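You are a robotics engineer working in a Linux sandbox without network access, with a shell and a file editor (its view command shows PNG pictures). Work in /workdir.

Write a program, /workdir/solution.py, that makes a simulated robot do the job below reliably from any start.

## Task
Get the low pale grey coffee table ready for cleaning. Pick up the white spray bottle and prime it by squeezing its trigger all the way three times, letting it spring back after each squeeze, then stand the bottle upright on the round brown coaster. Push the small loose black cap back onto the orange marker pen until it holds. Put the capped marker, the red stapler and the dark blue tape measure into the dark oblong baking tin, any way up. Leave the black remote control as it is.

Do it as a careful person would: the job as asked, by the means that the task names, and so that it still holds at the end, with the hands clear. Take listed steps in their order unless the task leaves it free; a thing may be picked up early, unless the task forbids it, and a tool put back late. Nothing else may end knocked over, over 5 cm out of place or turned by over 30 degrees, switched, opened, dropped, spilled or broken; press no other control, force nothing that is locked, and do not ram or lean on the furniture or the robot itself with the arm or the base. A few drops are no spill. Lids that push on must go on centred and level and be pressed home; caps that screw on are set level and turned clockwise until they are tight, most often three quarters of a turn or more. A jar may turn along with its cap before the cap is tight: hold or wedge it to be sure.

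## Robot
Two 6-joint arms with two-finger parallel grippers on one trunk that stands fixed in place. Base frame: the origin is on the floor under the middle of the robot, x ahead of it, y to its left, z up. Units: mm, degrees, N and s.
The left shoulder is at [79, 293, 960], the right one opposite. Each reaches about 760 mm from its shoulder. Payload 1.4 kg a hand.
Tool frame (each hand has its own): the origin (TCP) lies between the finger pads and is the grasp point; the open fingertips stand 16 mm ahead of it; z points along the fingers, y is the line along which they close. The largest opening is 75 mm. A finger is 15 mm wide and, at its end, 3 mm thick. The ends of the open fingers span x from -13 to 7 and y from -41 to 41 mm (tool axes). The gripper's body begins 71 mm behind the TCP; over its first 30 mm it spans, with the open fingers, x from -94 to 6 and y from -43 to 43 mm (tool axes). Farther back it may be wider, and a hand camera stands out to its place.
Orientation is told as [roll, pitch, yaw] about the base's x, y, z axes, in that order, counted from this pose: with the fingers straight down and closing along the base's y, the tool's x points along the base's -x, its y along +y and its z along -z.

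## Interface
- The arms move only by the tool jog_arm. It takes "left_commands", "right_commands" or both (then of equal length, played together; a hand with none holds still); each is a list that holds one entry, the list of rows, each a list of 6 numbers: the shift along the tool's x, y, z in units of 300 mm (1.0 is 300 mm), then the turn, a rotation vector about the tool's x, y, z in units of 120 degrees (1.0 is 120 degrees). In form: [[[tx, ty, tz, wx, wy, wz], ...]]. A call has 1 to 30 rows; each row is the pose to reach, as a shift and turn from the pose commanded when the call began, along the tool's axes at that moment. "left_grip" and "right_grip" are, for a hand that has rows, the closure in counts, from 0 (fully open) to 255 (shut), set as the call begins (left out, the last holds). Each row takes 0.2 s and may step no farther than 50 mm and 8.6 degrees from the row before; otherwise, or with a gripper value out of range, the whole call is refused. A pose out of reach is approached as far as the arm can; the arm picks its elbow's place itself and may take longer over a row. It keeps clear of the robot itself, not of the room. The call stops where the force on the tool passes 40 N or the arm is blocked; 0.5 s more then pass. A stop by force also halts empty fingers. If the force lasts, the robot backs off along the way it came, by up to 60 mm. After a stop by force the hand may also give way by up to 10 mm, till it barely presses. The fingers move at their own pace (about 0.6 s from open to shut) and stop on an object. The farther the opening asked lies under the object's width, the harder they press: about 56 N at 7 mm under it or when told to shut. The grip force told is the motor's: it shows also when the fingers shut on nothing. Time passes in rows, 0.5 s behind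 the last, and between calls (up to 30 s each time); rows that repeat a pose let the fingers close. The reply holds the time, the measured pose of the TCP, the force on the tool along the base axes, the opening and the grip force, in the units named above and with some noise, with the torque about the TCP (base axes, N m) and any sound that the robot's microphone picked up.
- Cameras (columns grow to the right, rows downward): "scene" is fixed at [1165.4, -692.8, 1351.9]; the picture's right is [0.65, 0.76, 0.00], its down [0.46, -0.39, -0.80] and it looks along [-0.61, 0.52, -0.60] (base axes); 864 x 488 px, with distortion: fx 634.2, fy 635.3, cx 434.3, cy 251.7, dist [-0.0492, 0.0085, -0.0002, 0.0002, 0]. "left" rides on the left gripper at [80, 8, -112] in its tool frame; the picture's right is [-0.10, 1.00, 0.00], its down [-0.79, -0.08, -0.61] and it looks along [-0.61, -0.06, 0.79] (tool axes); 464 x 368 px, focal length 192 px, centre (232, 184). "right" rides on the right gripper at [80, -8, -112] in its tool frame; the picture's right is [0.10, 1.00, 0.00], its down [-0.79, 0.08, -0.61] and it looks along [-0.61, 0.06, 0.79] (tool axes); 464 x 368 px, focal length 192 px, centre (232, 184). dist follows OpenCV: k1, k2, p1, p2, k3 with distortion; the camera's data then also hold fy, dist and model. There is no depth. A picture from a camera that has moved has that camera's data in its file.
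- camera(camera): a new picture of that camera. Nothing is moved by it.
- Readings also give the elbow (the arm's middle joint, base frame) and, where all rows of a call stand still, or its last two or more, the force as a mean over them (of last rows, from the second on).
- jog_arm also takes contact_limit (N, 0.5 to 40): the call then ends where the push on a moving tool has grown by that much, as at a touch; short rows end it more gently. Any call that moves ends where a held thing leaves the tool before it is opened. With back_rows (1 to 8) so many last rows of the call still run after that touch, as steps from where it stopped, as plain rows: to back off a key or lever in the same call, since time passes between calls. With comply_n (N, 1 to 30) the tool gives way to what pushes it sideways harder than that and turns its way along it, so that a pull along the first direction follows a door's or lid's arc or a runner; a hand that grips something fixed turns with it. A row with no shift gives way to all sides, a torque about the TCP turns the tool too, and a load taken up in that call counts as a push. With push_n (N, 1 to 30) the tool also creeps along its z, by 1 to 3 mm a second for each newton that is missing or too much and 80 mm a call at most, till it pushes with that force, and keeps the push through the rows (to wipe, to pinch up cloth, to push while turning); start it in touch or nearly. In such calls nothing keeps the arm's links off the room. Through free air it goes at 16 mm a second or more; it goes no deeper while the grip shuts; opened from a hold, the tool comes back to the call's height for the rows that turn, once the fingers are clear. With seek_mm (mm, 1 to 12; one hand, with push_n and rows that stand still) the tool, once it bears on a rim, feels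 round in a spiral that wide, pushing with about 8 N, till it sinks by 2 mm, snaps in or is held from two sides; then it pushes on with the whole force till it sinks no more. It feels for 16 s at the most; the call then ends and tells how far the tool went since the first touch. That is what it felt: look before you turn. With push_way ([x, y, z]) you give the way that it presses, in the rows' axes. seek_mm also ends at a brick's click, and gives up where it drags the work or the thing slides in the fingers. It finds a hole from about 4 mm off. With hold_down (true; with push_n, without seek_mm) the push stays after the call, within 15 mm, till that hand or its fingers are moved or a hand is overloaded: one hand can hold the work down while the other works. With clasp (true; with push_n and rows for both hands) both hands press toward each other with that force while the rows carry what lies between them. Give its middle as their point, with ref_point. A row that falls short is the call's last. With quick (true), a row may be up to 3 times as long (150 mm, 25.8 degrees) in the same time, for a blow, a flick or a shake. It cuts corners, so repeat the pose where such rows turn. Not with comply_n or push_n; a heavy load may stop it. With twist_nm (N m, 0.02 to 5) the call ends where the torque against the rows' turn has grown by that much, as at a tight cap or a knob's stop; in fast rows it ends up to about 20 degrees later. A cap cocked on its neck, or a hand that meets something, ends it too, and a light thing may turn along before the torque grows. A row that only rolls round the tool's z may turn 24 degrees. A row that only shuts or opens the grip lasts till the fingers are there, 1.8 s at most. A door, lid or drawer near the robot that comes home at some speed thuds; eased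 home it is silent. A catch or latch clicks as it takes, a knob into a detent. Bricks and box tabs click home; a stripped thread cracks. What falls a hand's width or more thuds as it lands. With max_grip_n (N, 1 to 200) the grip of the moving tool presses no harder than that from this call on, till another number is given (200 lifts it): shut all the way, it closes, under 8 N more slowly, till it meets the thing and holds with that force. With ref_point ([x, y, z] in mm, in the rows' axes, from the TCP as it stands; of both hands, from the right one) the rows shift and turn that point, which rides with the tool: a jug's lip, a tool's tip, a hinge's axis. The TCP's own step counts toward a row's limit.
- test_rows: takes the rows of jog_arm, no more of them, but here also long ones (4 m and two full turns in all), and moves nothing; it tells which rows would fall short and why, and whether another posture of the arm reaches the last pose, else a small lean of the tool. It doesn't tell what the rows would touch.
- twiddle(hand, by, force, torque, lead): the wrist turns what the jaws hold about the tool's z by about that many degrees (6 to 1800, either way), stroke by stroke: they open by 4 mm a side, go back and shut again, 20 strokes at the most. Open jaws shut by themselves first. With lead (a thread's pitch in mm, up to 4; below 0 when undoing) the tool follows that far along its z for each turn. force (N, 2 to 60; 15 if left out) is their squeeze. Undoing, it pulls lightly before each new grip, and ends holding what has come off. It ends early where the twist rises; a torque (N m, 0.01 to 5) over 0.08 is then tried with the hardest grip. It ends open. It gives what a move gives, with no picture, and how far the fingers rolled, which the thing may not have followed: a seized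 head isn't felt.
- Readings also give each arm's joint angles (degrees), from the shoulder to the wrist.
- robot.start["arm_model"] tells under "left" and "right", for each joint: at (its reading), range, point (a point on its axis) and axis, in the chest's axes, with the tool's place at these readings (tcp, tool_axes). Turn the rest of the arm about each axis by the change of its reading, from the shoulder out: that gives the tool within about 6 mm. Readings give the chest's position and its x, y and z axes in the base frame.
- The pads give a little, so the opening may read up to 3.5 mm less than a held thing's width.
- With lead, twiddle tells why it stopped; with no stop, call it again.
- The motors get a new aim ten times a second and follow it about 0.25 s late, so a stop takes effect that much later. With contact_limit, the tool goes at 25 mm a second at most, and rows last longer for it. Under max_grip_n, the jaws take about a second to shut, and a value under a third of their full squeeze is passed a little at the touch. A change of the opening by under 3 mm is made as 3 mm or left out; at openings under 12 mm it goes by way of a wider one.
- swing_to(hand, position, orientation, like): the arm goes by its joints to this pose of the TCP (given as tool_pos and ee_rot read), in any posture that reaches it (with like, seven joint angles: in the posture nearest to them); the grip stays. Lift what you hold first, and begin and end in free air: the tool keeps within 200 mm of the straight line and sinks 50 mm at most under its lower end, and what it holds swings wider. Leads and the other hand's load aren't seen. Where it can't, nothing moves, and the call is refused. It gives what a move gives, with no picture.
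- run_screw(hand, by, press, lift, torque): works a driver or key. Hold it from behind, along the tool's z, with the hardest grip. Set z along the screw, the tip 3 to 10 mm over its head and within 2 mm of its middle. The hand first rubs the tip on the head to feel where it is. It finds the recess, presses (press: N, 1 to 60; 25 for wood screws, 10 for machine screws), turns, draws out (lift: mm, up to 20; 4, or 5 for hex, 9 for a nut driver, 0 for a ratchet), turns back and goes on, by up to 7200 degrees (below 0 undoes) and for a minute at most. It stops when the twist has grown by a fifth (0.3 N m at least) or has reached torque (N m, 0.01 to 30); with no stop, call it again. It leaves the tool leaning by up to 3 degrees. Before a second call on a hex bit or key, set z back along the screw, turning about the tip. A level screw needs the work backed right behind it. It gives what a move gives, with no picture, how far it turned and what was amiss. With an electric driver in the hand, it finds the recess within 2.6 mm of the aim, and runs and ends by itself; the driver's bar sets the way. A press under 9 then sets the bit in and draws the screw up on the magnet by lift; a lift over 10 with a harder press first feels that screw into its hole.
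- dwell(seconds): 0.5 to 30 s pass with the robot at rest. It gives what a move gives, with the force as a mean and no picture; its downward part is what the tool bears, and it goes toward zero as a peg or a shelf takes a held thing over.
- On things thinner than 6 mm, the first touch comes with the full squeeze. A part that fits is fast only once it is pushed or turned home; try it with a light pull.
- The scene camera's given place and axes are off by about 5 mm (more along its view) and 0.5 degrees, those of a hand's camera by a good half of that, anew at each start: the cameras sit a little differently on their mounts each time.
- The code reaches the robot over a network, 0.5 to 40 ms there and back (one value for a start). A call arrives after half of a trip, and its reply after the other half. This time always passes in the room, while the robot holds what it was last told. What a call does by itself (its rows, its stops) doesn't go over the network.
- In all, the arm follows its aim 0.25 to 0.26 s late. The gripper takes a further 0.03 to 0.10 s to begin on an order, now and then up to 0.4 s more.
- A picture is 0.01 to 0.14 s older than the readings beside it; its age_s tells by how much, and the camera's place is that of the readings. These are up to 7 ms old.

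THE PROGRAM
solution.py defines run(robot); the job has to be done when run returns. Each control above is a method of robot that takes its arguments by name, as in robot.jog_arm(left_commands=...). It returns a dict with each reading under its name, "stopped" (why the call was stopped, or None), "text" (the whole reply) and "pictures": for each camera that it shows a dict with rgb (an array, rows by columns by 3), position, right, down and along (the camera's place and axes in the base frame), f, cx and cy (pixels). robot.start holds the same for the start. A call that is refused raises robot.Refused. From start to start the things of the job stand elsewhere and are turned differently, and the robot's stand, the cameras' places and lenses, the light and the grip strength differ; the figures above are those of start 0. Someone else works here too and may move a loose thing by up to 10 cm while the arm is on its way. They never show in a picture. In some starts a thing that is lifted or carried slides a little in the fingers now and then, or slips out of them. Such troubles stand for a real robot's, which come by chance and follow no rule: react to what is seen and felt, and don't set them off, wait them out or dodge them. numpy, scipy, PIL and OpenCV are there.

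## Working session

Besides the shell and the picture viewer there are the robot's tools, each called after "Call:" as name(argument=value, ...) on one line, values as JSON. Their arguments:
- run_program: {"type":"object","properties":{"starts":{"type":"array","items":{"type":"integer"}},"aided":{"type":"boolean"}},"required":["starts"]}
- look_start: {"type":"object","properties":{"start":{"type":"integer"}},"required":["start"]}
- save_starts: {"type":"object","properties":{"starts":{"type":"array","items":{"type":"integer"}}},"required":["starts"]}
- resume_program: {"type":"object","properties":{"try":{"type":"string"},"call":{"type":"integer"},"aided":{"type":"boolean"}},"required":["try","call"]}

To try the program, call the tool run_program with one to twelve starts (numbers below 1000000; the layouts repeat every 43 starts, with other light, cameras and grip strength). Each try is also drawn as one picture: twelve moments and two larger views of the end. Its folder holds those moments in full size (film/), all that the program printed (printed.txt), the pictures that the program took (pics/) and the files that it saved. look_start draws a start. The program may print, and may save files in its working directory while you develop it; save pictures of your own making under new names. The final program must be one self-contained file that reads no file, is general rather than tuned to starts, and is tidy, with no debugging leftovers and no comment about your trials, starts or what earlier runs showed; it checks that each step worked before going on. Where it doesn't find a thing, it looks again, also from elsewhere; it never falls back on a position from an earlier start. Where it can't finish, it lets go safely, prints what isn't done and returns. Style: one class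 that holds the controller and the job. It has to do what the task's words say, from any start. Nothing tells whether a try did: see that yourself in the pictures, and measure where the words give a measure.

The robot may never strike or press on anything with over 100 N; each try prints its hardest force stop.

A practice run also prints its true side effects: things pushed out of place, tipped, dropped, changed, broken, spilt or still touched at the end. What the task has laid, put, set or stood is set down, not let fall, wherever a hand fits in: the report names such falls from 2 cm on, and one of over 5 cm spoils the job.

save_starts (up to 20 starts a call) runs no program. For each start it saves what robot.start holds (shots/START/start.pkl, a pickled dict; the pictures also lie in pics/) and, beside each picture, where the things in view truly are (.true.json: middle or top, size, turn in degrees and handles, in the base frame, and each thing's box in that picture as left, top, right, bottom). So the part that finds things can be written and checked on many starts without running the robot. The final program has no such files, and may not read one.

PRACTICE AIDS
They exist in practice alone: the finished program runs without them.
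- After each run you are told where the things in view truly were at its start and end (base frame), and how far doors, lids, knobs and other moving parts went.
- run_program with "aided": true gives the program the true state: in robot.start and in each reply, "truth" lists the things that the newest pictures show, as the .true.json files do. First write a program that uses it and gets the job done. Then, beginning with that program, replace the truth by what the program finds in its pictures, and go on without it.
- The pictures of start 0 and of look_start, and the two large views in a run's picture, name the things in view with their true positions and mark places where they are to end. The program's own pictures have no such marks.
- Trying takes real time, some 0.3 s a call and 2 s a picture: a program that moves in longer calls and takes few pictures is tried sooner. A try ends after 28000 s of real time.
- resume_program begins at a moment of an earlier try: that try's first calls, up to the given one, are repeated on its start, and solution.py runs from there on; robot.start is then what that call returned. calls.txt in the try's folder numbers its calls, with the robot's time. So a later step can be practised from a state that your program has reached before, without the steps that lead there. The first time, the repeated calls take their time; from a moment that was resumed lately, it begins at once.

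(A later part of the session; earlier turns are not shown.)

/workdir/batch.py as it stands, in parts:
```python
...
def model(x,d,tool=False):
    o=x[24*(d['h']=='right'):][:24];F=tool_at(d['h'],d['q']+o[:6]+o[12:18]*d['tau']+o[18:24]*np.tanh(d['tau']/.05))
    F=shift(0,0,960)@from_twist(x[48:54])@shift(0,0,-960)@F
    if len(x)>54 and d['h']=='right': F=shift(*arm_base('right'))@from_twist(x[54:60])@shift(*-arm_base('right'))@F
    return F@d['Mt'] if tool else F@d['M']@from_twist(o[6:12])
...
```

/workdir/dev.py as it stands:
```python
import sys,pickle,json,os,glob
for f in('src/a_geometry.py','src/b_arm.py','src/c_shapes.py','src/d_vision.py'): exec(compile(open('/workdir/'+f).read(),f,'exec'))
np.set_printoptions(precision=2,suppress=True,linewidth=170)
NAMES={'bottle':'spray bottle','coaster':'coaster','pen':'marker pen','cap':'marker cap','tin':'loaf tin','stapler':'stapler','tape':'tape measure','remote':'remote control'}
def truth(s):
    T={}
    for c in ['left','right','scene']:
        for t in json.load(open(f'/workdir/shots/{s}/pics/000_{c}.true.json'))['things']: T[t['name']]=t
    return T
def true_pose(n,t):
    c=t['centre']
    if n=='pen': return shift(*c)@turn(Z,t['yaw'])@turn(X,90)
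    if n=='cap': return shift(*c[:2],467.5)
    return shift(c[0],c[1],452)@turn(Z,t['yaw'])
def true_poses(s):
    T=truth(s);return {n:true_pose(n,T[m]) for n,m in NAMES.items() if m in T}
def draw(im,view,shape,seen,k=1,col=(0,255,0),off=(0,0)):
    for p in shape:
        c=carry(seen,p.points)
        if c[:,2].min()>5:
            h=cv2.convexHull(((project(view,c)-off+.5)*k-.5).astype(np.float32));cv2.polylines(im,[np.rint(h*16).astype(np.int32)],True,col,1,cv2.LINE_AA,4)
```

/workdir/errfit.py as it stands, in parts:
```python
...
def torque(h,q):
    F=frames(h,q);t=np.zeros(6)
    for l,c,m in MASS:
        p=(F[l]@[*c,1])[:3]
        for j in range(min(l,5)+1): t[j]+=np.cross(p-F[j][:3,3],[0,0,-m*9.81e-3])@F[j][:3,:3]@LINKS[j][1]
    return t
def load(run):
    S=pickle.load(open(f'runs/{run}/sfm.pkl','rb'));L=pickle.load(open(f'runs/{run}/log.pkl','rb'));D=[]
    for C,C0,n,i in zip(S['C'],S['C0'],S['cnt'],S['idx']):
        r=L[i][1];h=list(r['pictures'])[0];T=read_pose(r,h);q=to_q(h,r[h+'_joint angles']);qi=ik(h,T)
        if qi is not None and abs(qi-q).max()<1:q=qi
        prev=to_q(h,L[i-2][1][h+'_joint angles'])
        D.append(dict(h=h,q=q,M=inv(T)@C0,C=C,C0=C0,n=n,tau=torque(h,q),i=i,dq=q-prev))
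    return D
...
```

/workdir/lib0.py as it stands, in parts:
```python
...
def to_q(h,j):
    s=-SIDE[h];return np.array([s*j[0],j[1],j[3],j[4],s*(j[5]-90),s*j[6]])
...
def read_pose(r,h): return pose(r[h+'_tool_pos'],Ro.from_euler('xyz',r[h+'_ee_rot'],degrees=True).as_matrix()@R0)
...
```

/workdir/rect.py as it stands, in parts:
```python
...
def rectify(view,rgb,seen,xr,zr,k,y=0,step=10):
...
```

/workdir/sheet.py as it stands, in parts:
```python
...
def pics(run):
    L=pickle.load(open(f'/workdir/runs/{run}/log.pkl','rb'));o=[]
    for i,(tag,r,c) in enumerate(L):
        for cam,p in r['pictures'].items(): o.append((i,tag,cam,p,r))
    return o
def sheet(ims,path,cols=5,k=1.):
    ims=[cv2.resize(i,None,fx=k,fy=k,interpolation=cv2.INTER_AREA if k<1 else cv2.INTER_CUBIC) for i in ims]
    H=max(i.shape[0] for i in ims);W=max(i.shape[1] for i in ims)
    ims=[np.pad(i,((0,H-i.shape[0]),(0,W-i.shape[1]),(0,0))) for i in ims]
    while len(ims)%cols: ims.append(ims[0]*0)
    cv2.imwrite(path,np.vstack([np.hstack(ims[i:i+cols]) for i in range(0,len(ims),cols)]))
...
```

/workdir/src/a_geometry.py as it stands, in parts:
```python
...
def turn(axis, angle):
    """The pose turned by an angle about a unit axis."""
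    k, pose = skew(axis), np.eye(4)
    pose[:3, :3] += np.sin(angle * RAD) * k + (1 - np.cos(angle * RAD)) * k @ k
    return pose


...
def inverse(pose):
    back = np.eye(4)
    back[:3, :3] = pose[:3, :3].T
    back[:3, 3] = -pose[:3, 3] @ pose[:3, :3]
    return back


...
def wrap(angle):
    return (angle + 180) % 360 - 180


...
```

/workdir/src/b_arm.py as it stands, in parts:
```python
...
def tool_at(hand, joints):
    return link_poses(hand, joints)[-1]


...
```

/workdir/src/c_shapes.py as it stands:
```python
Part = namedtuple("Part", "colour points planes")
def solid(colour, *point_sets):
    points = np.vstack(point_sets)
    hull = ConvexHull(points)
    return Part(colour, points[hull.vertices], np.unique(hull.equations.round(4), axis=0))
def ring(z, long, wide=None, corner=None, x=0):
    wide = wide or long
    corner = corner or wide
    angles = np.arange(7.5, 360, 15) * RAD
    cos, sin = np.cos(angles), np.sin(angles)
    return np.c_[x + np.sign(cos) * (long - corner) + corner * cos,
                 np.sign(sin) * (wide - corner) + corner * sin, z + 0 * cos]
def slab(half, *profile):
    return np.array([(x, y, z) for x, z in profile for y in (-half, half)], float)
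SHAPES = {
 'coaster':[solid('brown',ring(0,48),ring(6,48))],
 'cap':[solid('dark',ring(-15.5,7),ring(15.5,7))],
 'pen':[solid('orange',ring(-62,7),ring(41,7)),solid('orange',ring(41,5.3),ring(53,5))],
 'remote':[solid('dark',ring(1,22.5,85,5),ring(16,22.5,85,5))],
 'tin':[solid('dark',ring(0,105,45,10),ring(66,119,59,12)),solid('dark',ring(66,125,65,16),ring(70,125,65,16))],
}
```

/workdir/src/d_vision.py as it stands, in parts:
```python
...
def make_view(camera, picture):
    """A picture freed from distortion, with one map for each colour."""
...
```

```bash
cd /workdir && cat batch.py perpic.py rect.py solution.py errfit.py; cat shapefit.py; cat tab.py mont.py sheet.py crop.py
```

```text
# dev: batch calibration of a survey run against the true places
from dev import *
import errfit as E, lib0 as B0
def own_mask(P):
    A=np.array([p['rgb'].max(2) for p in P]);m=(np.percentile(A,80,axis=0)<125).astype(np.uint8)
    m=cv2.morphologyEx(m,cv2.MORPH_OPEN,np.ones((3,3)));m[:140]=0;m[300:]=1
    m=cv2.dilate(m,np.ones((11,11)));m[:3]=m[:,:3]=m[:,-3:]=1;return m==0
def setup(run):
    L=pickle.load(open(f'runs/{run}/log.pkl','rb'));A=[]
    for i,(tag,r,c) in enumerate(L):
        for h,p in r['pictures'].items():
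            if h in SIDE and tag!='start':
                q=B0.to_q(h,r[h+'_joint angles']);v=make_view(h,p)
                A.append(dict(h=h,q=q,i=i,tag=tag,view=v,M=inverse(tool_at(h,q))@v.given,Mt=inverse(tool_at(h,q))@B0.read_pose(r,h),tau=E.torque(h,q),p=p,r=r))
    M={h:own_mask([d['p'] for d in A if d['h']==h]) for h in SIDE}
    for d in A: d['clear']=M[d['h']]
    return A,true_poses(int(run.split('start')[1]))
def model(x,d,tool=False):
    o=x[24*(d['h']=='right'):][:24];F=tool_at(d['h'],d['q']+o[:6]+o[12:18]*d['tau']+o[18:24]*np.tanh(d['tau']/.05))
    F=shift(0,0,960)@from_twist(x[48:54])@shift(0,0,-960)@F
    if len(x)>54 and d['h']=='right': F=shift(*arm_base('right'))@from_twist(x[54:60])@shift(*-arm_base('right'))@F
    return F@d['Mt'] if tool else F@d['M']@from_twist(o[6:12])
ROUGH=dict(tin=1.2,remote=.7,stapler=.8,tape=1,bottle=.4)
pr=np.r_[([2.5]*6+[.3]*3+[3,3,6]+[.2]*6+[.2]*6)*2,[1]*3,[8]*3,*([[.5]*3,[4]*3] if os.environ.get('PER') else [])];NP=len(pr)
def jac(x,d,T):
    Z0=inverse(inverse(model(x,d))@T);H=np.zeros((6,NP));k=24*(d['h']=='right')
    for j in [*range(k,k+24),*range(48,NP)]: H[:,j]=to_twist(Z0@inverse(model(x+np.eye(NP)[j]*.01,d))@T)/.01
    return H
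if __name__=='__main__':
  use=sys.argv[1].split(',')
  for run in sys.argv[2:]:
    A,T=setup(run);x=np.zeros(NP);P=np.diag(pr**2)
    if os.path.exists(f'runs/{run}/anchor.pkl'): x=pickle.load(open(f'runs/{run}/anchor.pkl','rb'))['x'];x=np.r_[x,np.zeros(60)][:NP]
    else:
      for d in A:
        for n in ['tin']+use:
            if n not in T: continue
            C=model(x,d);ex=inverse(C)@T[n]
            if ex[2,3]<60: continue
            H=jac(x,d,T[n]);lv=lever(C,T[n]);N=lv@np.diag([.2]*3+[1.5]*3)**2@lv.T;S=H@P@H.T+N
            rad=np.clip(2.5*np.sqrt(np.trace(S[3:,3:]))*191/ex[2,3],4,35)
            f=fit_shape(d['view'],SHAPES[n],ex,S,d['clear'],rad,ROUGH.get(n,.3))
            if f and f.quality>.65 and f.shown>.7:
                G=P@H.T@np.linalg.inv(np.eye(6)+f.weight@S);x=x+G@f.pull;P=P-G@f.weight@H@P
    for it in range(int(os.environ.get("IT",3))):
        for d in A:
            C=model(x,d);d['obs']=[]
            for n in use:
                if n not in T: continue
                ex=inverse(C)@T[n];lv=lever(C,T[n]);S=lv@np.diag([1.2]*3+[8]*3)**2@lv.T
                f=fit_shape(d['view'],SHAPES[n],ex,S,d["clear"],12 if it<3 else 6,ROUGH.get(n,.3)) if ex[2,3]>60 else None
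                if f and f.quality>.7 and f.shown>.6:
                    w,V=np.linalg.eigh((f.weight+f.weight.T)/2);k=w>1e-4;U=(V[:,k]*np.sqrt(w[k])).T
                    d['obs'].append((n,ex,U,V[:,k].T@f.pull/np.sqrt(w[k])))
        B=[d for d in A if d['obs']]
        def res(x,d): C=inverse(model(x,d));return np.concatenate([U@to_twist(inverse(ex)@C@T[n])-b for n,ex,U,b in d['obs']])
        F=lambda x:np.r_[np.concatenate([res(x,d) for d in B]),x/pr]
        for k in range(4):
            r=F(x);J=np.array([(F(x+e*.01)-r)/.01 for e in np.eye(NP)]).T;w=1/np.sqrt(1+r**2/4);w[-NP:]=1
            x=x-np.linalg.lstsq(J*w[:,None],r*w,rcond=None)[0]
    r=F(x);print(run,sum(len(d['obs']) for d in B),'rms',np.sqrt(np.mean(r**2)),np.median(abs(r))*1.48)
    for n in use:
        e=[U@to_twist(inverse(ex)@inverse(model(x,d))@T[m])-b for d in B for m,ex,U,b in d['obs'] if m==n]
        if e: print('     ',n,len(e),round(float(np.median([np.linalg.norm(v) for v in e])),1),end='')
    print()
    for k in(0,1): o=x[24*k:][:24];print('   off',o[:6],'mount',o[6:12],'flex',o[13:17],'play',o[19:])
    print('   trunk',x[48:])
    pickle.dump(dict(x=x[:54]),open(f'runs/{run}/anchor.pkl','wb'))
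from batch import *
from sheet import sheet
run=sys.argv[1];use=sys.argv[2].split(',');A,T=setup(run);x=pickle.load(open(f'runs/{run}/anchor.pkl','rb'))['x'];ims=[];out={}
for d in A:
    C=model(x,d);Hs=[];W=np.diag(1/np.array([.5]*6)**2);g=np.zeros(6);k=24*(d['h']=='right');names=[];chi=0;fs=[]
    for n in use:
        if n not in T: continue
        ex=inverse(C)@T[n];lv=lever(C,T[n]);S=lv@np.diag([.6]*3+[5]*3)**2@lv.T
        f=fit_shape(d['view'],SHAPES[n],ex,S,d['clear'],8,ROUGH.get(n,.3)) if ex[2,3]>60 else None
        if f and f.quality>.7 and f.shown>.6:
            H=jac(x,d,T[n])[:,k:k+6];W+=H.T@f.weight@H;g+=H.T@f.pull;names.append(n);fs.append((f,H))
    s=np.linalg.solve(W,g);x2=x.copy();x2[k:k+6]+=s;C2=model(x2,d);out[d['i']]=(C2,len(names),x2)
    chi=[round(float(np.sqrt(max(0,(e:=f.pull-f.weight@H@s)@np.linalg.pinv(f.weight,1e-5)@e))),1) for f,H in fs]
    if len(names)>=3 and len(sys.argv)>3: print(d['i'],d['h'][0],d['q'].round(),s,to_twist(inverse(model(x,d,True))@model(x2,d,True))[3:],chi)
    im=cv2.resize(d['p']['rgb'][:230,:,::-1],None,fx=2,fy=2,interpolation=cv2.INTER_CUBIC)
    for n in SHAPES:
        if n in T: draw(im,d['view'],SHAPES[n],inverse(C2)@T[n],2)
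    if len(names)>=3: ims.append(im)
pickle.dump(out,open(f'runs/{run}/perpic.pkl','wb'))
sheet(ims[::max(1,len(ims)//6)][:6],'v/s.png',2,1)
from batch import *
from sheet import sheet
def allviews():
    V=[]
    for s in(2,5,10,3):
        run=f'007_start{s}';A,T=setup(run);PP=pickle.load(open(f'runs/{run}/perpic.pkl','rb'))
        for d in A: d['C']=PP[d['i']][0];d['T']=T;d['s']=s;V.append(d)
    return V
def rectify(view,rgb,seen,xr,zr,k,y=0,step=10):
    x,z=np.meshgrid(np.arange(xr[0],xr[1],1/k),np.arange(zr[1],zr[0],-1/k))
    im=cv2.remap(rgb[:,:,::-1].copy(),*np.moveaxis(project(view,carry(seen,np.dstack([x,0*x+y,z]))).astype(np.float32),-1,0),cv2.INTER_CUBIC)
    im=(255*(im/255.)**.75).astype(np.uint8);o=im.copy()
    for v in range(xr[0],xr[1],step): cv2.line(o,(int((v-xr[0])*k),0),(int((v-xr[0])*k),9999),(0,0,255) if v==0 else(0,200,255),1)
    for v in range(zr[0],zr[1],step): cv2.line(o,(0,int((zr[1]-v)*k)),(9999,int((zr[1]-v)*k)),(0,200,255),1)
    im=cv2.addWeighted(im,.7,o,.3,0)
    for v in range(xr[0],xr[1],step*2): cv2.putText(im,str(v),(int((v-xr[0])*k),12),0,.4,(0,0,200),1)
    for v in range(zr[0],zr[1],step*2): cv2.putText(im,str(v),(0,int((zr[1]-v)*k)),0,.4,(0,0,200),1)
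    return im
if __name__=='__main__':
    V=allviews();ims=[]
    for n,c,xr,zr,k,cnt in[('bottle',(0,0,235),(-70,80),(160,290),4,3),('bottle',(0,0,100),(-120,120),(-10,200),2.5,1),('stapler',(0,0,30),(-90,90),(-20,100),3.3,1),('tape',(0,0,30),(-50,50),(-10,80),5.7,1)]:
        R=[]
        for d in V:
            seen=inverse(d['C'])@d['T'][n];e=inverse(seen)[:3,3]-c;u=project(d['view'],carry(seen,c))
            if 40<u[0]<420 and 40<u[1]<150 and carry(seen,c)[2]>0: R.append((abs(unit(e)[1])-np.linalg.norm(e)/1500,d,seen,e))
        R.sort(key=lambda r:-r[0])
        for _,d,seen,e in R[:cnt]: ims.append(rectify(d['view'],d['p']['rgb'],seen,xr,zr,k));print(n,d['s'],d['i'],e)
    sheet(ims,'v/s.png',3)
import sys,os; sys.path.insert(0,'/workdir')
from lib0 import *
def run(robot):
    s=int(os.getcwd().split('start')[-1]);T=truth(s);b=Bot(robot);rng=np.random.default_rng(s+100)
    b.rec('start',robot.start)
    play=b.play
    def safe(h,Ts,**k):
        Ts=Ts+[Ts[-1]]*3
        if len(Ts)<=30:
            r=robot.test_rows(**{h+'_commands':[[row(b.cmd[h],x) for x in Ts]]})
            if 'fall short' in r['text'] and 'row ' in r['text']: raise StopIteration
        return play(h,Ts,**k)
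    b.play=safe
    home={h:ik(h,aim((380,300*SIDE[h],850),0,30)) for h in SIDE}
    park={h:home[h]+[25*SIDE[h],0,0,0,0,0] for h in SIDE}
    for h in SIDE: b.line(h,b.cmd[h]@pose((0,0,-60)));b.joint(h,park[h])
    print(robot.test_rows(left_commands=[[[0,0,.01,0,0,0]]])['text'])
    b.cam('scene')
    for h in SIDE:
        n=0
        for name,k,d in [('loaf tin',6,(300,450)),('coaster',4,(220,350)),('marker pen',4,(200,300)),('marker cap',2,(200,260)),('stapler',4,(200,260)),('tape measure',4,(190,250)),('spray bottle',4,(260,350)),('spray bottle trigger',6,(150,220))]:
            for i in range(k):
                for _ in range(600):
                    P=look(h,T[name]['centre'],rng.uniform(*d),rng.uniform(-120,120),rng.uniform(0,80) if 'trigger' not in name else rng.uniform(60,120),rng.uniform(-180,180))
                    q=ik(h,P)
                    try:
                      if q is not None and abs(q[4])<75 and abs(q[5])<112 and abs(q[3])<82 and 25<q[2]<150 and go(b,h,q,T,home[h]):
                        b.cam(h,name);n+=1;break
                    except StopIteration: pass
        try: go(b,h,park[h],T,home[h])
        except StopIteration: b.swing(h,fk(h,park[h]))
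        print(h,n)
    b.save()
import sys,pickle,numpy as np
from lib0 import *
from scipy.optimize import least_squares
def ex(x): return pose(x[3:],Ro.from_rotvec(np.radians(x[:3])).as_matrix())
def lg(T): return np.r_[np.degrees(Ro.from_matrix(T[:3,:3]).as_rotvec()),T[:3,3]]
MASS=[(1,(0,0,130),1.4),(2,(-55,0,125),1.0),(3,(-15,0,65),.45),(4,(0,0,20),.4),(6,(-40,0,-100),.7)]
def torque(h,q):
    F=frames(h,q);t=np.zeros(6)
    for l,c,m in MASS:
        p=(F[l]@[*c,1])[:3]
        for j in range(min(l,5)+1): t[j]+=np.cross(p-F[j][:3,3],[0,0,-m*9.81e-3])@F[j][:3,:3]@LINKS[j][1]
    return t
def load(run):
    S=pickle.load(open(f'runs/{run}/sfm.pkl','rb'));L=pickle.load(open(f'runs/{run}/log.pkl','rb'));D=[]
    for C,C0,n,i in zip(S['C'],S['C0'],S['cnt'],S['idx']):
        r=L[i][1];h=list(r['pictures'])[0];T=read_pose(r,h);q=to_q(h,r[h+'_joint angles']);qi=ik(h,T)
        if qi is not None and abs(qi-q).max()<1:q=qi
        prev=to_q(h,L[i-2][1][h+'_joint angles'])
        D.append(dict(h=h,q=q,M=inv(T)@C0,C=C,C0=C0,n=n,tau=torque(h,q),i=i,dq=q-prev))
    return D
def model(x,d,mode):
    o=x[7+24*(d['h']=='right'):][:24];dq=o[:6].copy()
    if mode>0:dq+=o[12:18]*d['tau']
    if mode>1:dq+=o[18:24]*np.tanh(d['tau']/.05)
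    return fk(d['h'],d['q']+dq)@d['M']@ex(o[6:12])
def gauge(x,C):
    C=C.copy();c=np.array([400,0,600]);C[:3,3]=(C[:3,3]-c)*(1+x[6]/100);C=ex(x[:6])@C;C[:3,3]+=c;return C
if __name__=='__main__':
  for run in sys.argv[1:]:
    D=[d for d in load(run) if d['n']>=28]
    for mode in(0,1,2):
        def E(x): return np.array([lg(inv(model(x,d,mode))@gauge(x,d['C'])) for d in D])
        pr=np.r_[[5]*3,[30]*3,5,([4]*6+[.3]*3+[3]*3+[2]*6+[1]*6)*2]
        r=least_squares(lambda x:np.r_[(E(x)/[.2,.2,.2,2,2,2]).ravel(),x/pr],np.zeros(55),loss='soft_l1')
        print(run,len(D),'mode',mode,'med|e|*1.48',np.median(abs(E(r.x)),0)*1.48,'gauge',r.x[:7])
        if mode!=1:
          for k in(0,1): o=r.x[7+24*k:][:24];print('   off',o[:6],'mount',o[6:12],*(('flex',o[12:18],'play',o[18:]) if mode else()))
from rect import *
def sl(h,p): return slab(h,*np.reshape(p,(-1,2)))
def raw(c,*p): return (c,np.vstack(p))
DEF={
'pen':([6.8,-62,41,5.3,4.8,53],lambda p:[raw('orange',ring(p[1],p[0]),ring(p[2],p[0])),raw('orange',ring(p[2],p[3]),ring(p[5],p[4]))]),
'cap':([7,7,15.5],lambda p:[raw('dark',ring(-15.5,p[0]),ring(p[2],p[1]))]),
'coaster':([48,6],lambda p:[raw('brown',ring(0,p[0]),ring(p[1],p[0]))]),
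'remote':([22.5,85,5,16,1],lambda p:[raw('dark',ring(p[4],*p[:3]),ring(p[3],*p[:3]))]),
'tin':([105,45,10,119,59,125,65,16,66,70],lambda p:[raw('dark',ring(0,*p[:3]),ring(p[8],p[3],p[4],12)),raw('dark',ring(p[8],*p[5:8]),ring(p[9],*p[5:8]))]),
'stapler':([75,19,10,8, 15,-71,44,-71,52,69,27,69,35, 17,-40,41,-40,51,20,33,20,46, 9,-66,56,-30,58,10,54,45,46,65,39],
   lambda p:[raw('dark',ring(0,*p[:3]),ring(p[3],*p[:3])),raw('red',sl(p[4],p[5:13]),sl(p[13],p[14:22]),sl(p[22],p[23:])),raw(None,slab(14,(36,8),(66,8),(66,28),(36,28))),raw(None,slab(9,(-70,32),(-70,45),(36,20),(36,32)))]),
'tape':([14,-25,0,-33,12,-35,32,-31,50,-18,63,0,67,16,63,28,52,34,30,36,0],lambda p:[raw('dark',sl(p[0],p[1:]))]),
'bottle':([1.5,16,207,226,10, 7.5,-55.5,-44,252,267, 7,-40,-32,-44.5,-39,220,-43,-38.5,200,12.5],
   lambda p:[raw('teal',ring(p[2],p[1],x=p[0]),ring(p[3],p[1],x=p[0])),raw('teal',ring(p[3],p[4],x=p[0]),ring(239,p[4],x=p[0])),
     raw('teal',slab(p[5],(p[6],p[8]),(p[6],p[9]),(p[7],p[8]),(p[7],p[9]))),
     raw('teal',slab(p[10],(p[11],247),(p[12],245),(p[13],p[15]),(p[14],p[15]))),raw('teal',slab(p[10],(p[13],p[15]),(p[14],p[15]),(p[16],p[18]),(p[17],p[18]))),
     raw(None,slab(p[19],(-43,249),(-43,270),(24,268),(34,260),(38,246),(16,238),(-10,240))),raw(None,slab(p[19],(16,238),(38,246),(42,232),(37,226))),
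     raw(None,ring(180,13,x=1.5),ring(207,13,x=1.5)),raw(None,ring(0,54,29,x=1.5),ring(100,54,29,x=1.5),ring(130,41,25,x=1.5),ring(178,14,x=1.5))]),
}
def sdist(P,e):
    h=cv2.convexHull(P.astype(np.float32),returnPoints=False)[:,0];a=P[h];s=np.roll(a,-1,0)-a
    d=e[:,None]-a;t=np.clip((d*s).sum(2)/np.maximum((s*s).sum(1),1e-9),0,1);D=np.linalg.norm(d-t[...,None]*s,axis=2).min(1)
    return np.where(((d[...,0]*s[:,1]-d[...,1]*s[:,0])>0).any(1),D,-D)
V=allviews();ims=[]
for n in sys.argv[1:]:
    p0,mk=DEF[n];p=np.array(p0,float)
    for it in range(4):
        shape=[solid(*r) for r in mk(p)];obs=[]
        for d in V:
            if n not in d['T']:continue
            ex=inverse(d['C'])@d['T'][n]
            if not 60<carry(ex,shape[0].points.mean(0))[2]<(450 if n in('tin','remote') else 330):continue
            lv=lever(d['C'],d['T'][n]);S=lv@np.diag([.1]*3+[.7]*3)**2@lv.T+np.diag([.2]*3+[.3]*3)**2
            f=fit_shape(d['view'],shape,ex,S,d['clear'],2,.5)
            if not f or f.quality<.5:continue
            seen=ex@from_twist(f.twist);rim=outline(d['view'],shape,seen);o,pl=find_edges(d['view'],rim,3);ok=look_up(d['view'],d['clear'][None],0,rim.pixels)&(pl>.6)
            own=np.array([abs((rim.points@q.planes[:,:3].T+q.planes[:,3]).max(1)) for q in shape]).argmin(0)
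            obs.append((d['view'],seen,(rim.pixels+o[:,None]*rim.normals)[ok],own[ok],d))
        def F(p):
            R=mk(p);return np.r_[np.concatenate([sdist(project(v,carry(s,R[k][1])),e[own==k]) for v,s,e,own,_ in obs for k in np.unique(own)])/.5,(p-p0)/.7]
        for k in range(2):
            r=F(p);J=np.array([(F(p+e*.05)-r)/.05 for e in np.eye(len(p))]).T;w=1/np.sqrt(1+r**2);w[-len(p):]=1
            p=p-np.linalg.lstsq(J*w[:,None],r*w,rcond=None)[0]
    print(n,len(obs),'px',np.median(abs(F(p)))*.74,list(map(float,p.round(1))))
    obs.sort(key=lambda o:-np.ptp(o[2],axis=0).max() if len(o[2])>30 else 0)
    for v,s,e,own,d in obs[:12:2]:
        c=(e.max(0)+e.min(0))/2;w=int(np.ptp(e,axis=0).max()*.7+5);o=np.rint(c-w);im=cv2.getRectSubPix(d['p']['rgb'][:,:,::-1].copy(),(2*w+1,)*2,tuple(map(float,o+w)))
        k=300/(2*w+1);im=cv2.resize(im,(300,300),interpolation=cv2.INTER_CUBIC);draw(im,v,[solid(*r) for r in mk(p)],s,k,off=o);ims.append(im)
sheet(ims,'v/s.png',6)
import json,glob,pickle,sys,os
for s in sorted(int(x) for x in os.listdir('shots')):
    d=pickle.load(open(f'shots/{s}/start.pkl','rb'))
    T={}
    for c in ['left','right','scene']:
        for t in json.load(open(f'shots/{s}/pics/000_{c}.true.json'))['things']: T[t['name']]=t
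    print('---',s,d['left_tool_pos'],d['right_tool_pos'],d['chest position'],d['pictures']['scene']['position'])
    for n in sorted(T):
        t=T[n]
        if 'size' in t: print('   ',n,[int(x) for x in t['centre']],[int(x) for x in t['size']],t['yaw'],t['tilt'])
        elif 'trigger' in n: print('   ',n,t['handles'],t['pivot'],t['shut_open'])
import pickle,sys,numpy as np,cv2
ss=[int(x) for x in sys.argv[2:]]
ims=[]
for s in ss:
    d=pickle.load(open(f'shots/{s}/start.pkl','rb'))
    im=d['pictures']['scene']['rgb'][:,:,::-1].copy()
    cv2.putText(im,str(s),(10,30),0,1,(0,255,255),2)
    ims.append(cv2.resize(im,None,fx=.75,fy=.75,interpolation=cv2.INTER_AREA))
while len(ims)%3: ims.append(ims[0]*0)
cv2.imwrite(sys.argv[1],np.vstack([np.hstack(ims[i:i+3]) for i in range(0,len(ims),3)]))
import pickle,sys,cv2,numpy as np
def pics(run):
    L=pickle.load(open(f'/workdir/runs/{run}/log.pkl','rb'));o=[]
    for i,(tag,r,c) in enumerate(L):
        for cam,p in r['pictures'].items(): o.append((i,tag,cam,p,r))
    return o
def sheet(ims,path,cols=5,k=1.):
    ims=[cv2.resize(i,None,fx=k,fy=k,interpolation=cv2.INTER_AREA if k<1 else cv2.INTER_CUBIC) for i in ims]
    H=max(i.shape[0] for i in ims);W=max(i.shape[1] for i in ims)
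    ims=[np.pad(i,((0,H-i.shape[0]),(0,W-i.shape[1]),(0,0))) for i in ims]
    while len(ims)%cols: ims.append(ims[0]*0)
    cv2.imwrite(path,np.vstack([np.hstack(ims[i:i+cols]) for i in range(0,len(ims),cols)]))
if __name__=='__main__':
    P=[p for p in pics(sys.argv[1]) if p[2]!='scene'][int(sys.argv[2]):int(sys.argv[3])];ims=[]
    for i,tag,cam,p,r in P:
        im=p['rgb'][:,:,::-1].copy();cv2.putText(im,f'{i} {cam} {tag}',(5,360),0,.6,(0,255,255),2);ims.append(im)
    sheet(ims,'v/s.png',5,.8)
import pickle,sys,numpy as np,cv2,json
def crop(s,name,cam='scene',pad=12,H=420):
    d=pickle.load(open(f'shots/{s}/start.pkl','rb'))
    T={t['name']:t for t in json.load(open(f'shots/{s}/pics/000_{cam}.true.json'))['things']}
    if name not in T: return np.zeros((H,10,3),np.uint8)
    l,t,r,b=T[name]['box']
    im=d['pictures'][cam]['rgb'][max(0,t-pad):b+pad,max(0,l-pad):r+pad,::-1]
    k=H/im.shape[0]
    return cv2.resize(im,(int(im.shape[1]*k),H),interpolation=cv2.INTER_CUBIC)
if __name__=='__main__':
    r1=np.hstack([crop(s,'spray bottle',H=600) for s in (1,2,5,6,11)])
    r2=np.hstack([crop(s,'marker cap',H=250) for s in (1,2,6)]+[crop(s,'marker pen',H=250) for s in (1,2,6)])
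    W=max(r1.shape[1],r2.shape[1])
    cv2.imwrite('v/c.png',np.vstack([np.pad(r,((0,0),(0,W-r.shape[1]),(0,0))) for r in (r1,r2)]))
```

View /workdir/start0/pics/000_scene.png

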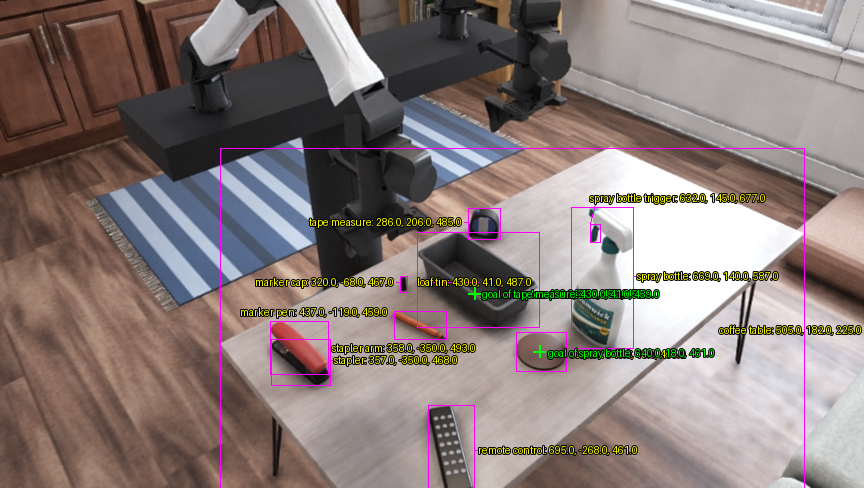

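```bash
cd /workdir && cat > tab2.py <<'E'
from dev import *
for s in range(30):
    T=truth(s)
    print('%2d'%s,' '.join('%s %4d %4d %4d'%(n[:3],*T[m]['centre'][:2],wrap(T[m]['yaw'])) if m in T else n[:3]+' '+'-'*14 for n,m in NAMES.items()))
print(truth(0)['spray bottle'],truth(0)['spray bottle trigger'],truth(0)['marker cap'],truth(0)['marker pen'])
E
python tab2.py; python - <<'E'
import pickle,sys
sys.path.insert(0,'/workdir')
from sheet import *
P=pics('006_start2')
print([(i,t,c) for i,t,c,p,r in P if t in('grip','own')])
ims=[]
for i,tag,cam,p,r in P:
    if tag in('grip','own'):
        im=(255*(p['rgb'][:,:,::-1]/255.)**.6).astype(np.uint8).copy();cv2.putText(im,f"{i} {cam} {tag} {r['right_width']}",(5,360),0,.6,(0,255,255),2);ims.append(im)
sheet(ims,'/workdir/v/s.png',5,.8)
E
```

```text
 0 bot  669  140   -7 coa  640   18 -101 pen  437 -119  107 cap  320  -68    0 tin  430   41    0 sta  357 -350    6 tap  286  206 -143 rem  695 -268   60
 1 bot  663  106   90 coa  625  -50   42 pen  435 -101  107 cap  318  -50    0 tin  379  117  179 sta  281 -224 -130 tap  367  331  -54 rem  693 -250   60
 2 bot  596  307 -153 coa  579  104  100 pen  387   43  107 cap  270   94    0 tin  368  201  176 sta  414  -63 -145 tap  434  334   52 rem  645 -106   60
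 3 bot  262  -67   24 coa  315   50 -173 pen  479  101  -73 cap  596   50 -180 tin  526 -116  -84 sta  647  227 -102 tap  403 -305   81 rem  221  250 -120
 4 bot  699  135   83 coa  635  -84  158 pen  437  -85  108 cap  320  -34    0 tin  418  147 -174 sta  474 -182 -165 tap  394  288  132 rem  695 -234   60
 5 bot  520   -4  -70 coa  511 -157  -49 pen  348 -151  107 cap  231 -100    0 tin  318   40  -91 sta  279 -274   96 tap  325  207  161 rem --------------
 6 bot  685  166   59 coa  622  -32  -72 pen  437  -57  107 cap  320   -6    0 tin  421  215  161 sta  275 -228   70 tap  345  390   12 rem --------------
 7 bot  646  237  -16 coa  658   10 -165 pen  441  -51  107 cap  324    0    0 tin  423  123   16 sta  285 -254  134 tap  481  317   42 rem --------------
 8 bot  653  146  -34 coa  654  -38   98 pen  387  -76  108 cap  270  -25    0 tin  352   84 -179 sta  350 -280  -76 tap  435  299  -13 rem  645 -225   60
 9 bot  629  199  -30 coa  655    0  -89 pen  438   -1  107 cap  321   50    0 tin  415  161  -11 sta  307 -213   -9 tap  368  317   91 rem --------------
10 bot  567  146   56 coa  651  -26   26 pen  387  -79  107 cap  270  -28    0 tin  358  156  -73 sta  342 -325   84 tap  345  351  -22 rem  645 -228   60
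11 bot  572    9   64 coa  600 -134   -1 pen  348 -151  108 cap  231 -100    0 tin  301   12  169 sta  313 -308   -5 tap  397  210   90 rem  606 -300   60
12 bot  603  213   34 coa  667   97  105 pen  531  -55  153 cap  412 -101   45 tin  313   37  -18 sta  567 -218 -116 tap  386  245   45 rem --------------
13 bot  303 -130  -32 coa  283  118   99 pen  485  101  -73 cap  602   50 -180 tin  528  -77    6 sta  552  264    6 tap  498 -317   67 rem  227  250 -120
14 bot  652  -66  -41 coa  626 -243  -93 pen  437 -234  107 cap  320 -183    0 tin  380  -63    0 sta  370 -499   90 tap  369   68  -83 rem --------------
15 bot  586   78  141 coa  550  -85   57 pen  397 -101  107 cap  280  -50    0 tin  355  138  153 sta  371 -247   56 tap  354  313  179 rem --------------
16 bot  588  238   73 coa  599  -46  -69 pen  437  -66  107 cap  320  -15    0 tin  380  105    0 sta  387 -278  134 tap  359  243  -84 rem  695 -215   60
17 bot  653   64 -174 coa  729 -156 -101 pen  538 -151  107 cap  421 -100    0 tin  429    8 -180 sta  562 -287 -176 tap  377  124  164 rem --------------
18 bot  631  178   25 coa  653  -64    9 pen  487  -46  107 cap  370    5    0 tin  469  231   92 sta  335 -158   -3 tap  350  311  -41 rem --------------
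19 bot  564  148 -141 coa  629  -45   54 pen  437  -99  107 cap  320  -48    0 tin  329   80 -167 sta  323 -326 -110 tap  311  232  -44 rem --------------
20 bot  662 -115   42 coa  673 -264  158 pen  437 -324  107 cap  320 -273    0 tin  376 -161  168 sta  281 -441  124 tap  430  -38  172 rem --------------
21 bot  633  164  -15 coa  662  -29   73 pen  417  -51  107 cap  300    0    0 tin  360  120    0 sta  391 -271  -42 tap  276  321   96 rem  675 -200   60
22 bot  649  119  142 coa  602 -133    4 pen  437 -119  108 cap  320  -68    0 tin  426   87 -156 sta  287 -232 -160 tap  442  268  133 rem --------------
23 bot  621    6  106 coa  633 -153  102 pen  419 -151  108 cap  302 -100    0 tin  449   55  110 sta  267 -281   31 tap  277  227   65 rem  677 -300   60
24 bot  518  -91   38 coa  545 -219  175 pen  387 -276  107 cap  270 -225    0 tin  264  -60    5 sta  348 -519  111 tap  468  109  171 rem  645 -425   60
25 bot  556  -97  -92 coa  669 -154  136 pen  495 -201  107 cap  378 -150    0 tin  367   12 -164 sta  523 -444   83 tap  390  173  -74 rem  753 -350   60
26 bot  668 -209    1 coa  658 -325  164 pen  437 -338  107 cap  320 -287    0 tin  409 -138    5 sta  266 -496  175 tap  327   41  115 rem --------------
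27 bot  524  101  109 coa  599  -43   71 pen  407 -101  107 cap  290  -50    0 tin  314  105   14 sta  489 -245  -60 tap  271  257   49 rem --------------
28 bot  517 -154   61 coa  615 -310 -123 pen  387 -351  107 cap  270 -300    0 tin  290 -181  -18 sta  210 -507   61 tap  376  -31  160 rem --------------
29 bot  578  273  173 coa  645   52  107 pen  437   -8  107 cap  320   43    0 tin  368  186 -178 sta  477 -167  127 tap  354  366   58 rem --------------
{'name': 'spray bottle', 'centre': [669.0, 140.0, 587.0], 'size': [111.0, 58.0, 270.0], 'yaw': -7.0, 'tilt': 0, 'foot_top_z': [452.0, 722.0], 'box': [571, 207, 633, 348]} {'name': 'spray bottle trigger', 'centre': [632.0, 145.0, 677.0], 'handles': [[625.0, 146.0, 672.0]], 'moves': 'turns', 'axis': [-0.13, -0.99, 0.0], 'pivot': [636.0, 144.0, 700.0], 'now': -0.0, 'shut_open': [0.0, 20.0], 'box': [590, 224, 600, 242]} {'name': 'marker cap', 'centre': [320.0, -68.0, 467.0], 'size': [14.0, 14.0, 31.0], 'yaw': 0.0, 'tilt': 0, 'foot_top_z': [452.0, 483.0], 'box': [400, 276, 407, 292]} {'name': 'marker pen', 'centre': [437.0, -119.0, 459.0], 'size': [14.0, 14.0, 124.0], 'yaw': 107.0, 'tilt': 90, 'foot_top_z': [452.0, 466.0], 'box': [394, 311, 446, 339]}
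[(7, 'grip', 'left'), (8, 'own', 'right'), (11, 'grip', 'left'), (12, 'own', 'right'), (16, 'grip', 'left'), (17, 'own', 'right'), (20, 'grip', 'left'), (21, 'own', 'right'), (25, 'grip', 'left'), (26, 'own', 'right'), (29, 'grip', 'left'), (30, 'own', 'right'), (35, 'grip', 'left'), (36, 'own', 'right'), (39, 'grip', 'left'), (40, 'own', 'right'), (44, 'grip', 'left'), (45, 'own', 'right'), (48, 'grip', 'left'), (49, 'own', 'right'), (53, 'grip', 'left'), (54, 'own', 'right'), (57, 'grip', 'left'), (58, 'own', 'right'), (63, 'grip', 'left'), (64, 'own', 'right'), (67, 'grip', 'left'), (68, 'own', 'right'), (72, 'grip', 'left'), (73, 'own', 'right'), (76, 'grip', 'left'), (77, 'own', 'right'), (81, 'grip', 'left'), (82, 'own', 'right'), (85, 'grip', 'left'), (86, 'own', 'right'), (91, 'grip', 'left'), (92, 'own', 'right'), (95, 'grip', 'left'), (96, 'own', 'right'), (100, 'grip', 'left'), (101, 'own', 'right'), (104, 'grip', 'left'), (105, 'own', 'right'), (109, 'grip', 'left'), (110, 'own', 'right'), (113, 'grip', 'left'), (114, 'own', 'right')]
```

View /workdir/v/s.png

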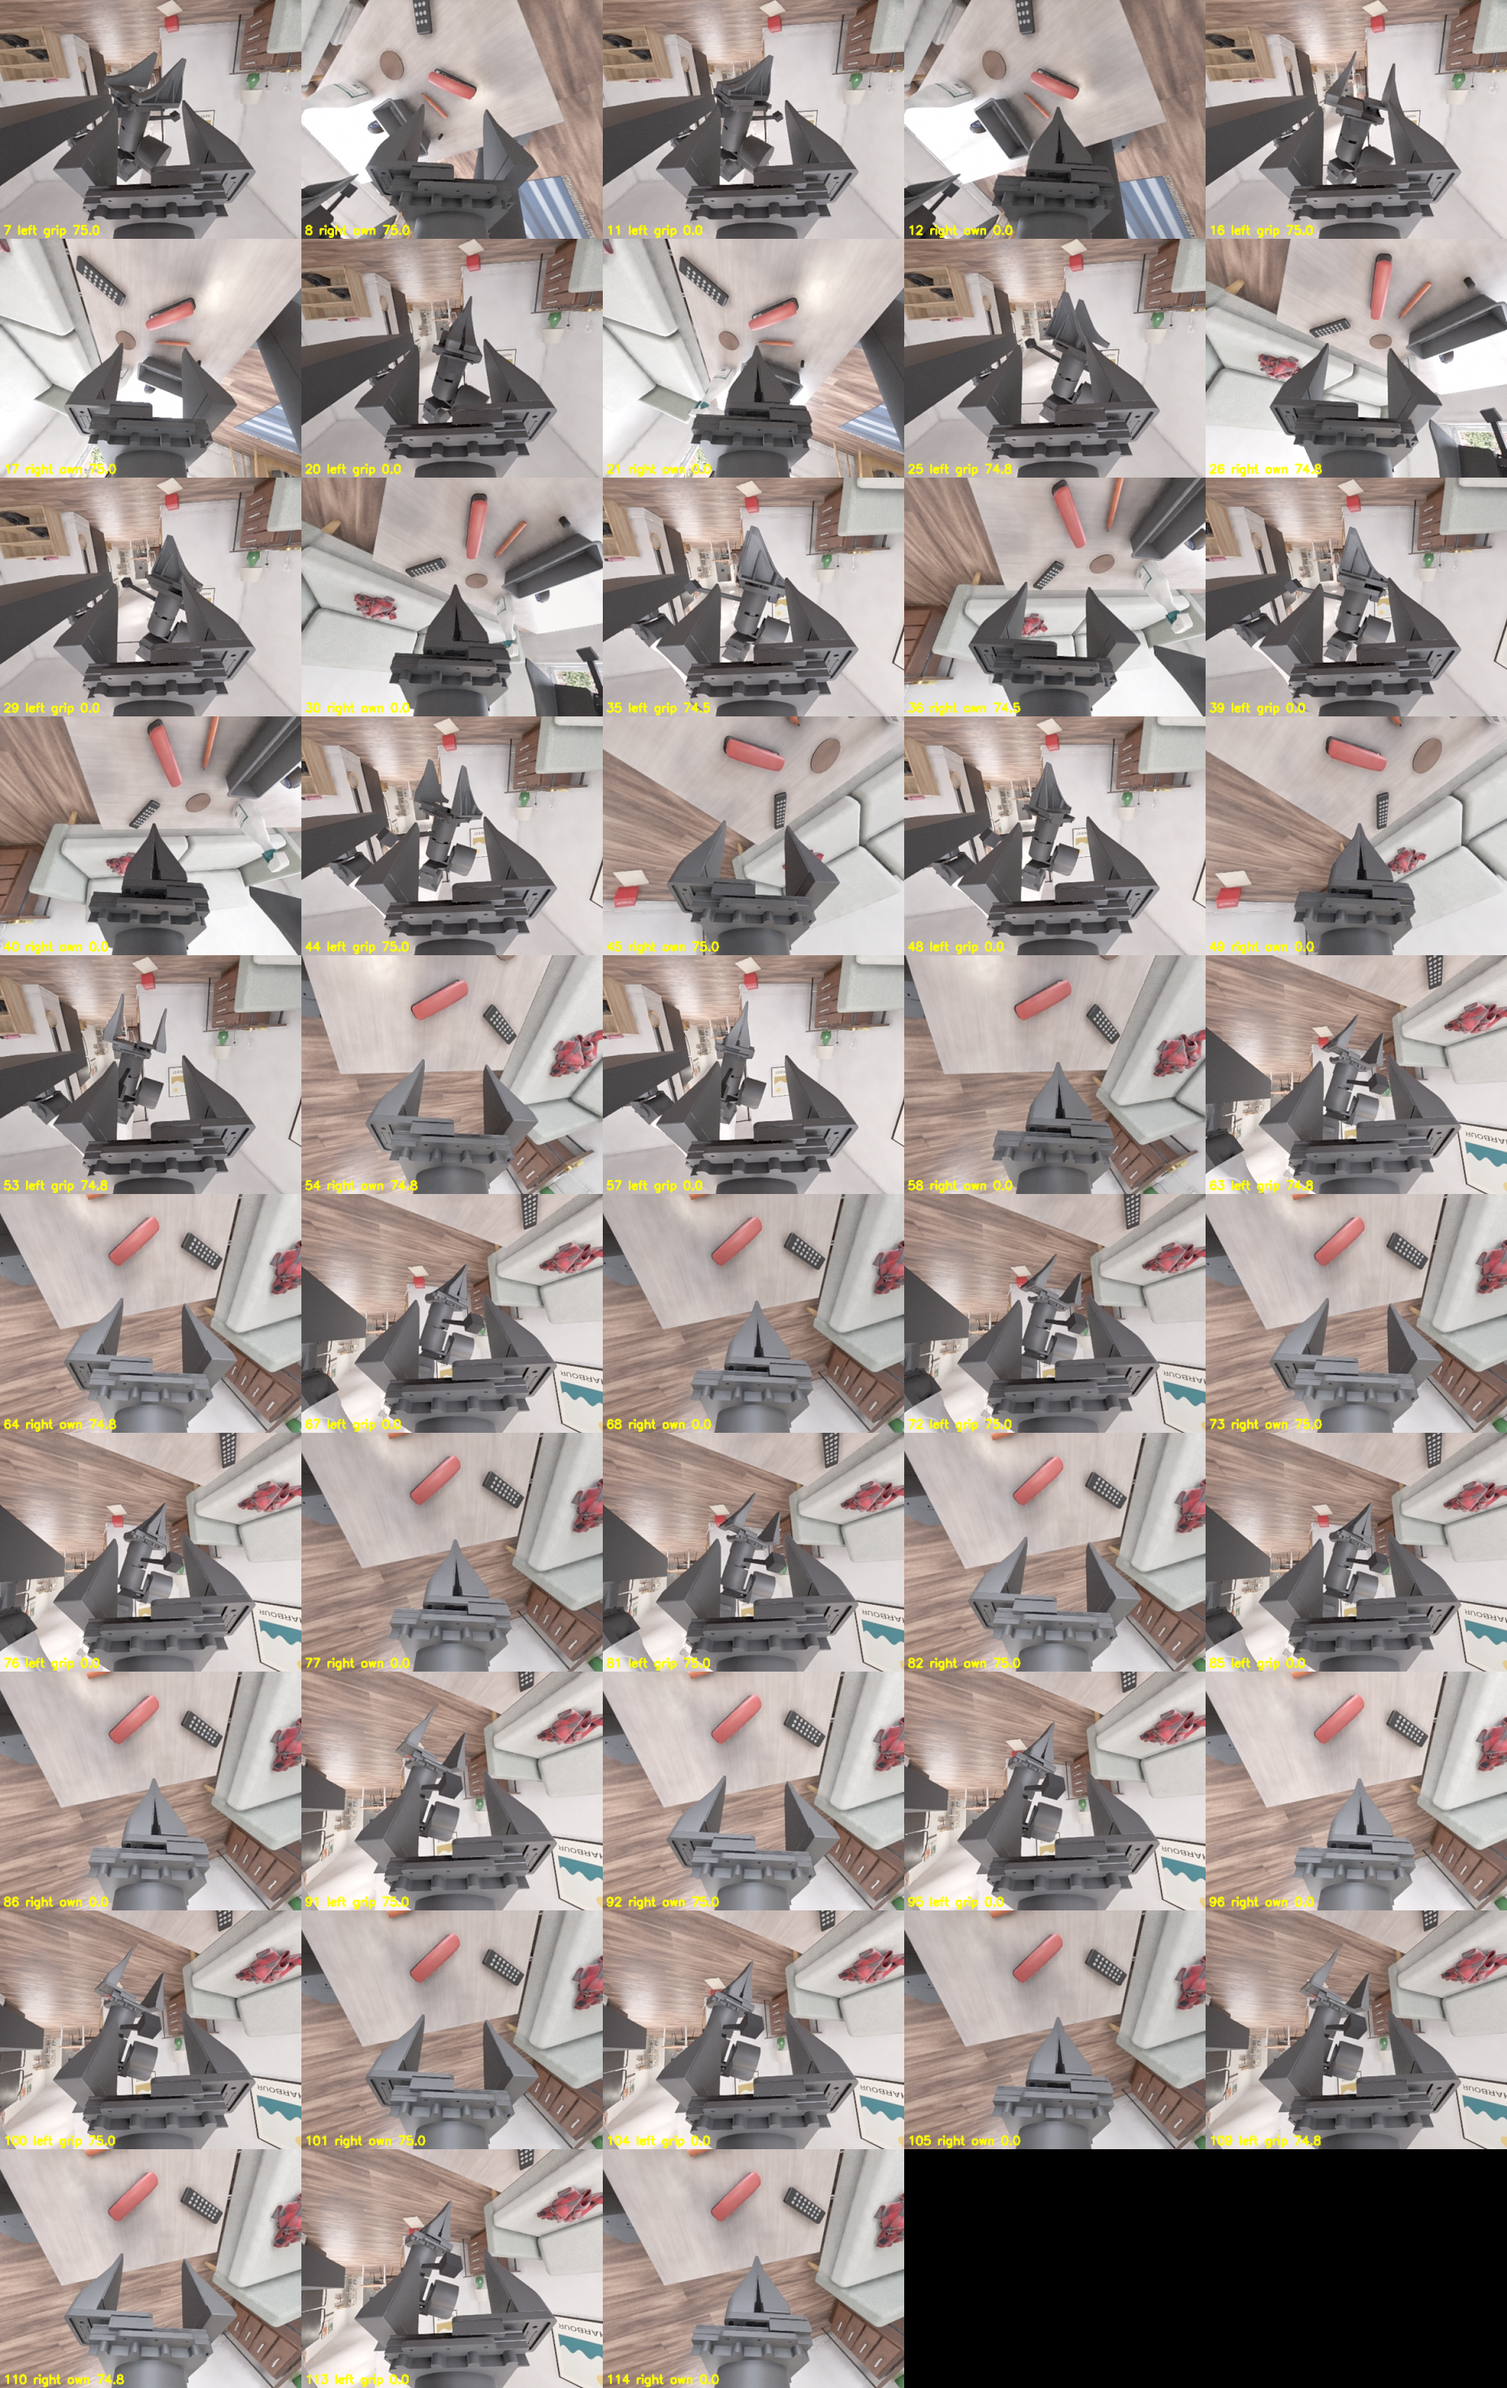

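```bash
cd /workdir && cat > grip0.py <<'E'
from rect import *
L=pickle.load(open('runs/006_start2/log.pkl','rb'));x=pickle.load(open('runs/007_start2/anchor.pkl','rb'))['x']
def dd(h,r,p=None):
    q=B0.to_q(h,r[h+'_joint angles']);d=dict(h=h,q=q,Mt=inverse(tool_at(h,q))@B0.read_pose(r,h),tau=E.torque(h,q))
    if p: d['view']=make_view(h,p);d['M']=inverse(tool_at(h,q))@d['view'].given
    return d
G=[]
for i,(tag,r,c) in enumerate(L):
    if tag=='grip':
        p=r['pictures']['left'];a=dd('left',r,p);seen=inverse(model(x,a))@model(x,dd('right',r),True)
        G.append((i,r['right_width'],a['view'],p['rgb'],seen))
if __name__=='__main__':
    for i,w,v,rgb,seen in G: print(i,w,inverse(seen)[:3,3])
E
python grip0.py
```

```text
7 75.0 [-201.01 -192.1    -3.53]
11 0.0 [-200.28 -193.1    -3.6 ]
16 75.0 [-274.09   28.25    0.03]
20 0.0 [-274.18   30.29   -0.1 ]
25 74.8 [-110.88  251.98   -0.21]
29 0.0 [-110.41  252.25   -0.78]
35 74.5 [ 23.82 253.45 -14.52]
39 0.0 [ 22.98 252.31 -14.84]
44 75.0 [191.85 167.33 -21.28]
48 0.0 [191.94 166.84 -19.76]
53 74.8 [254.6    5.02 -19.68]
57 0.0 [255.41   4.33 -20.34]
63 74.8 [ 227.77 -136.74 -149.06]
67 0.0 [ 228.02 -136.94 -148.86]
72 75.0 [ 227.44 -138.81 -149.07]
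76 0.0 [ 227.38 -138.33 -149.03]
81 75.0 [ 228.   -140.37 -147.48]
85 0.0 [ 227.59 -140.76 -147.68]
91 75.0 [ 214.94  -87.46 -150.44]
95 0.0 [ 214.82  -86.96 -150.53]
100 75.0 [ 215.15  -88.55 -149.7 ]
104 0.0 [ 215.44  -88.01 -149.49]
109 74.8 [ 216.13  -90.21 -148.79]
113 0.0 [ 216.25  -90.12 -148.83]
```

```bash
cd /workdir && cat > grip1.py <<'E'
from grip0 import *
G={g[0]:g for g in G};ims=[]
F=turn(Y,0)
for i,plane,off in[(39,'xz',0),(35,'xz',38),(53,'yz',0),(57,'yz',0),(16,'yz',-10),(20,'yz',-10)]:
    _,w,v,rgb,seen=G[i]
    if plane=='xz': ims.append(rectify(v,rgb,seen,(-130,110),(-190,40),2.6,off))
    else: ims.append(rectify(v,rgb,seen@turn(Z,90),(-120,120),(-190,40),2.6,-off))
sheet(ims,'v/s.png',3)
E
python grip1.py
```

```text
(no output)
```

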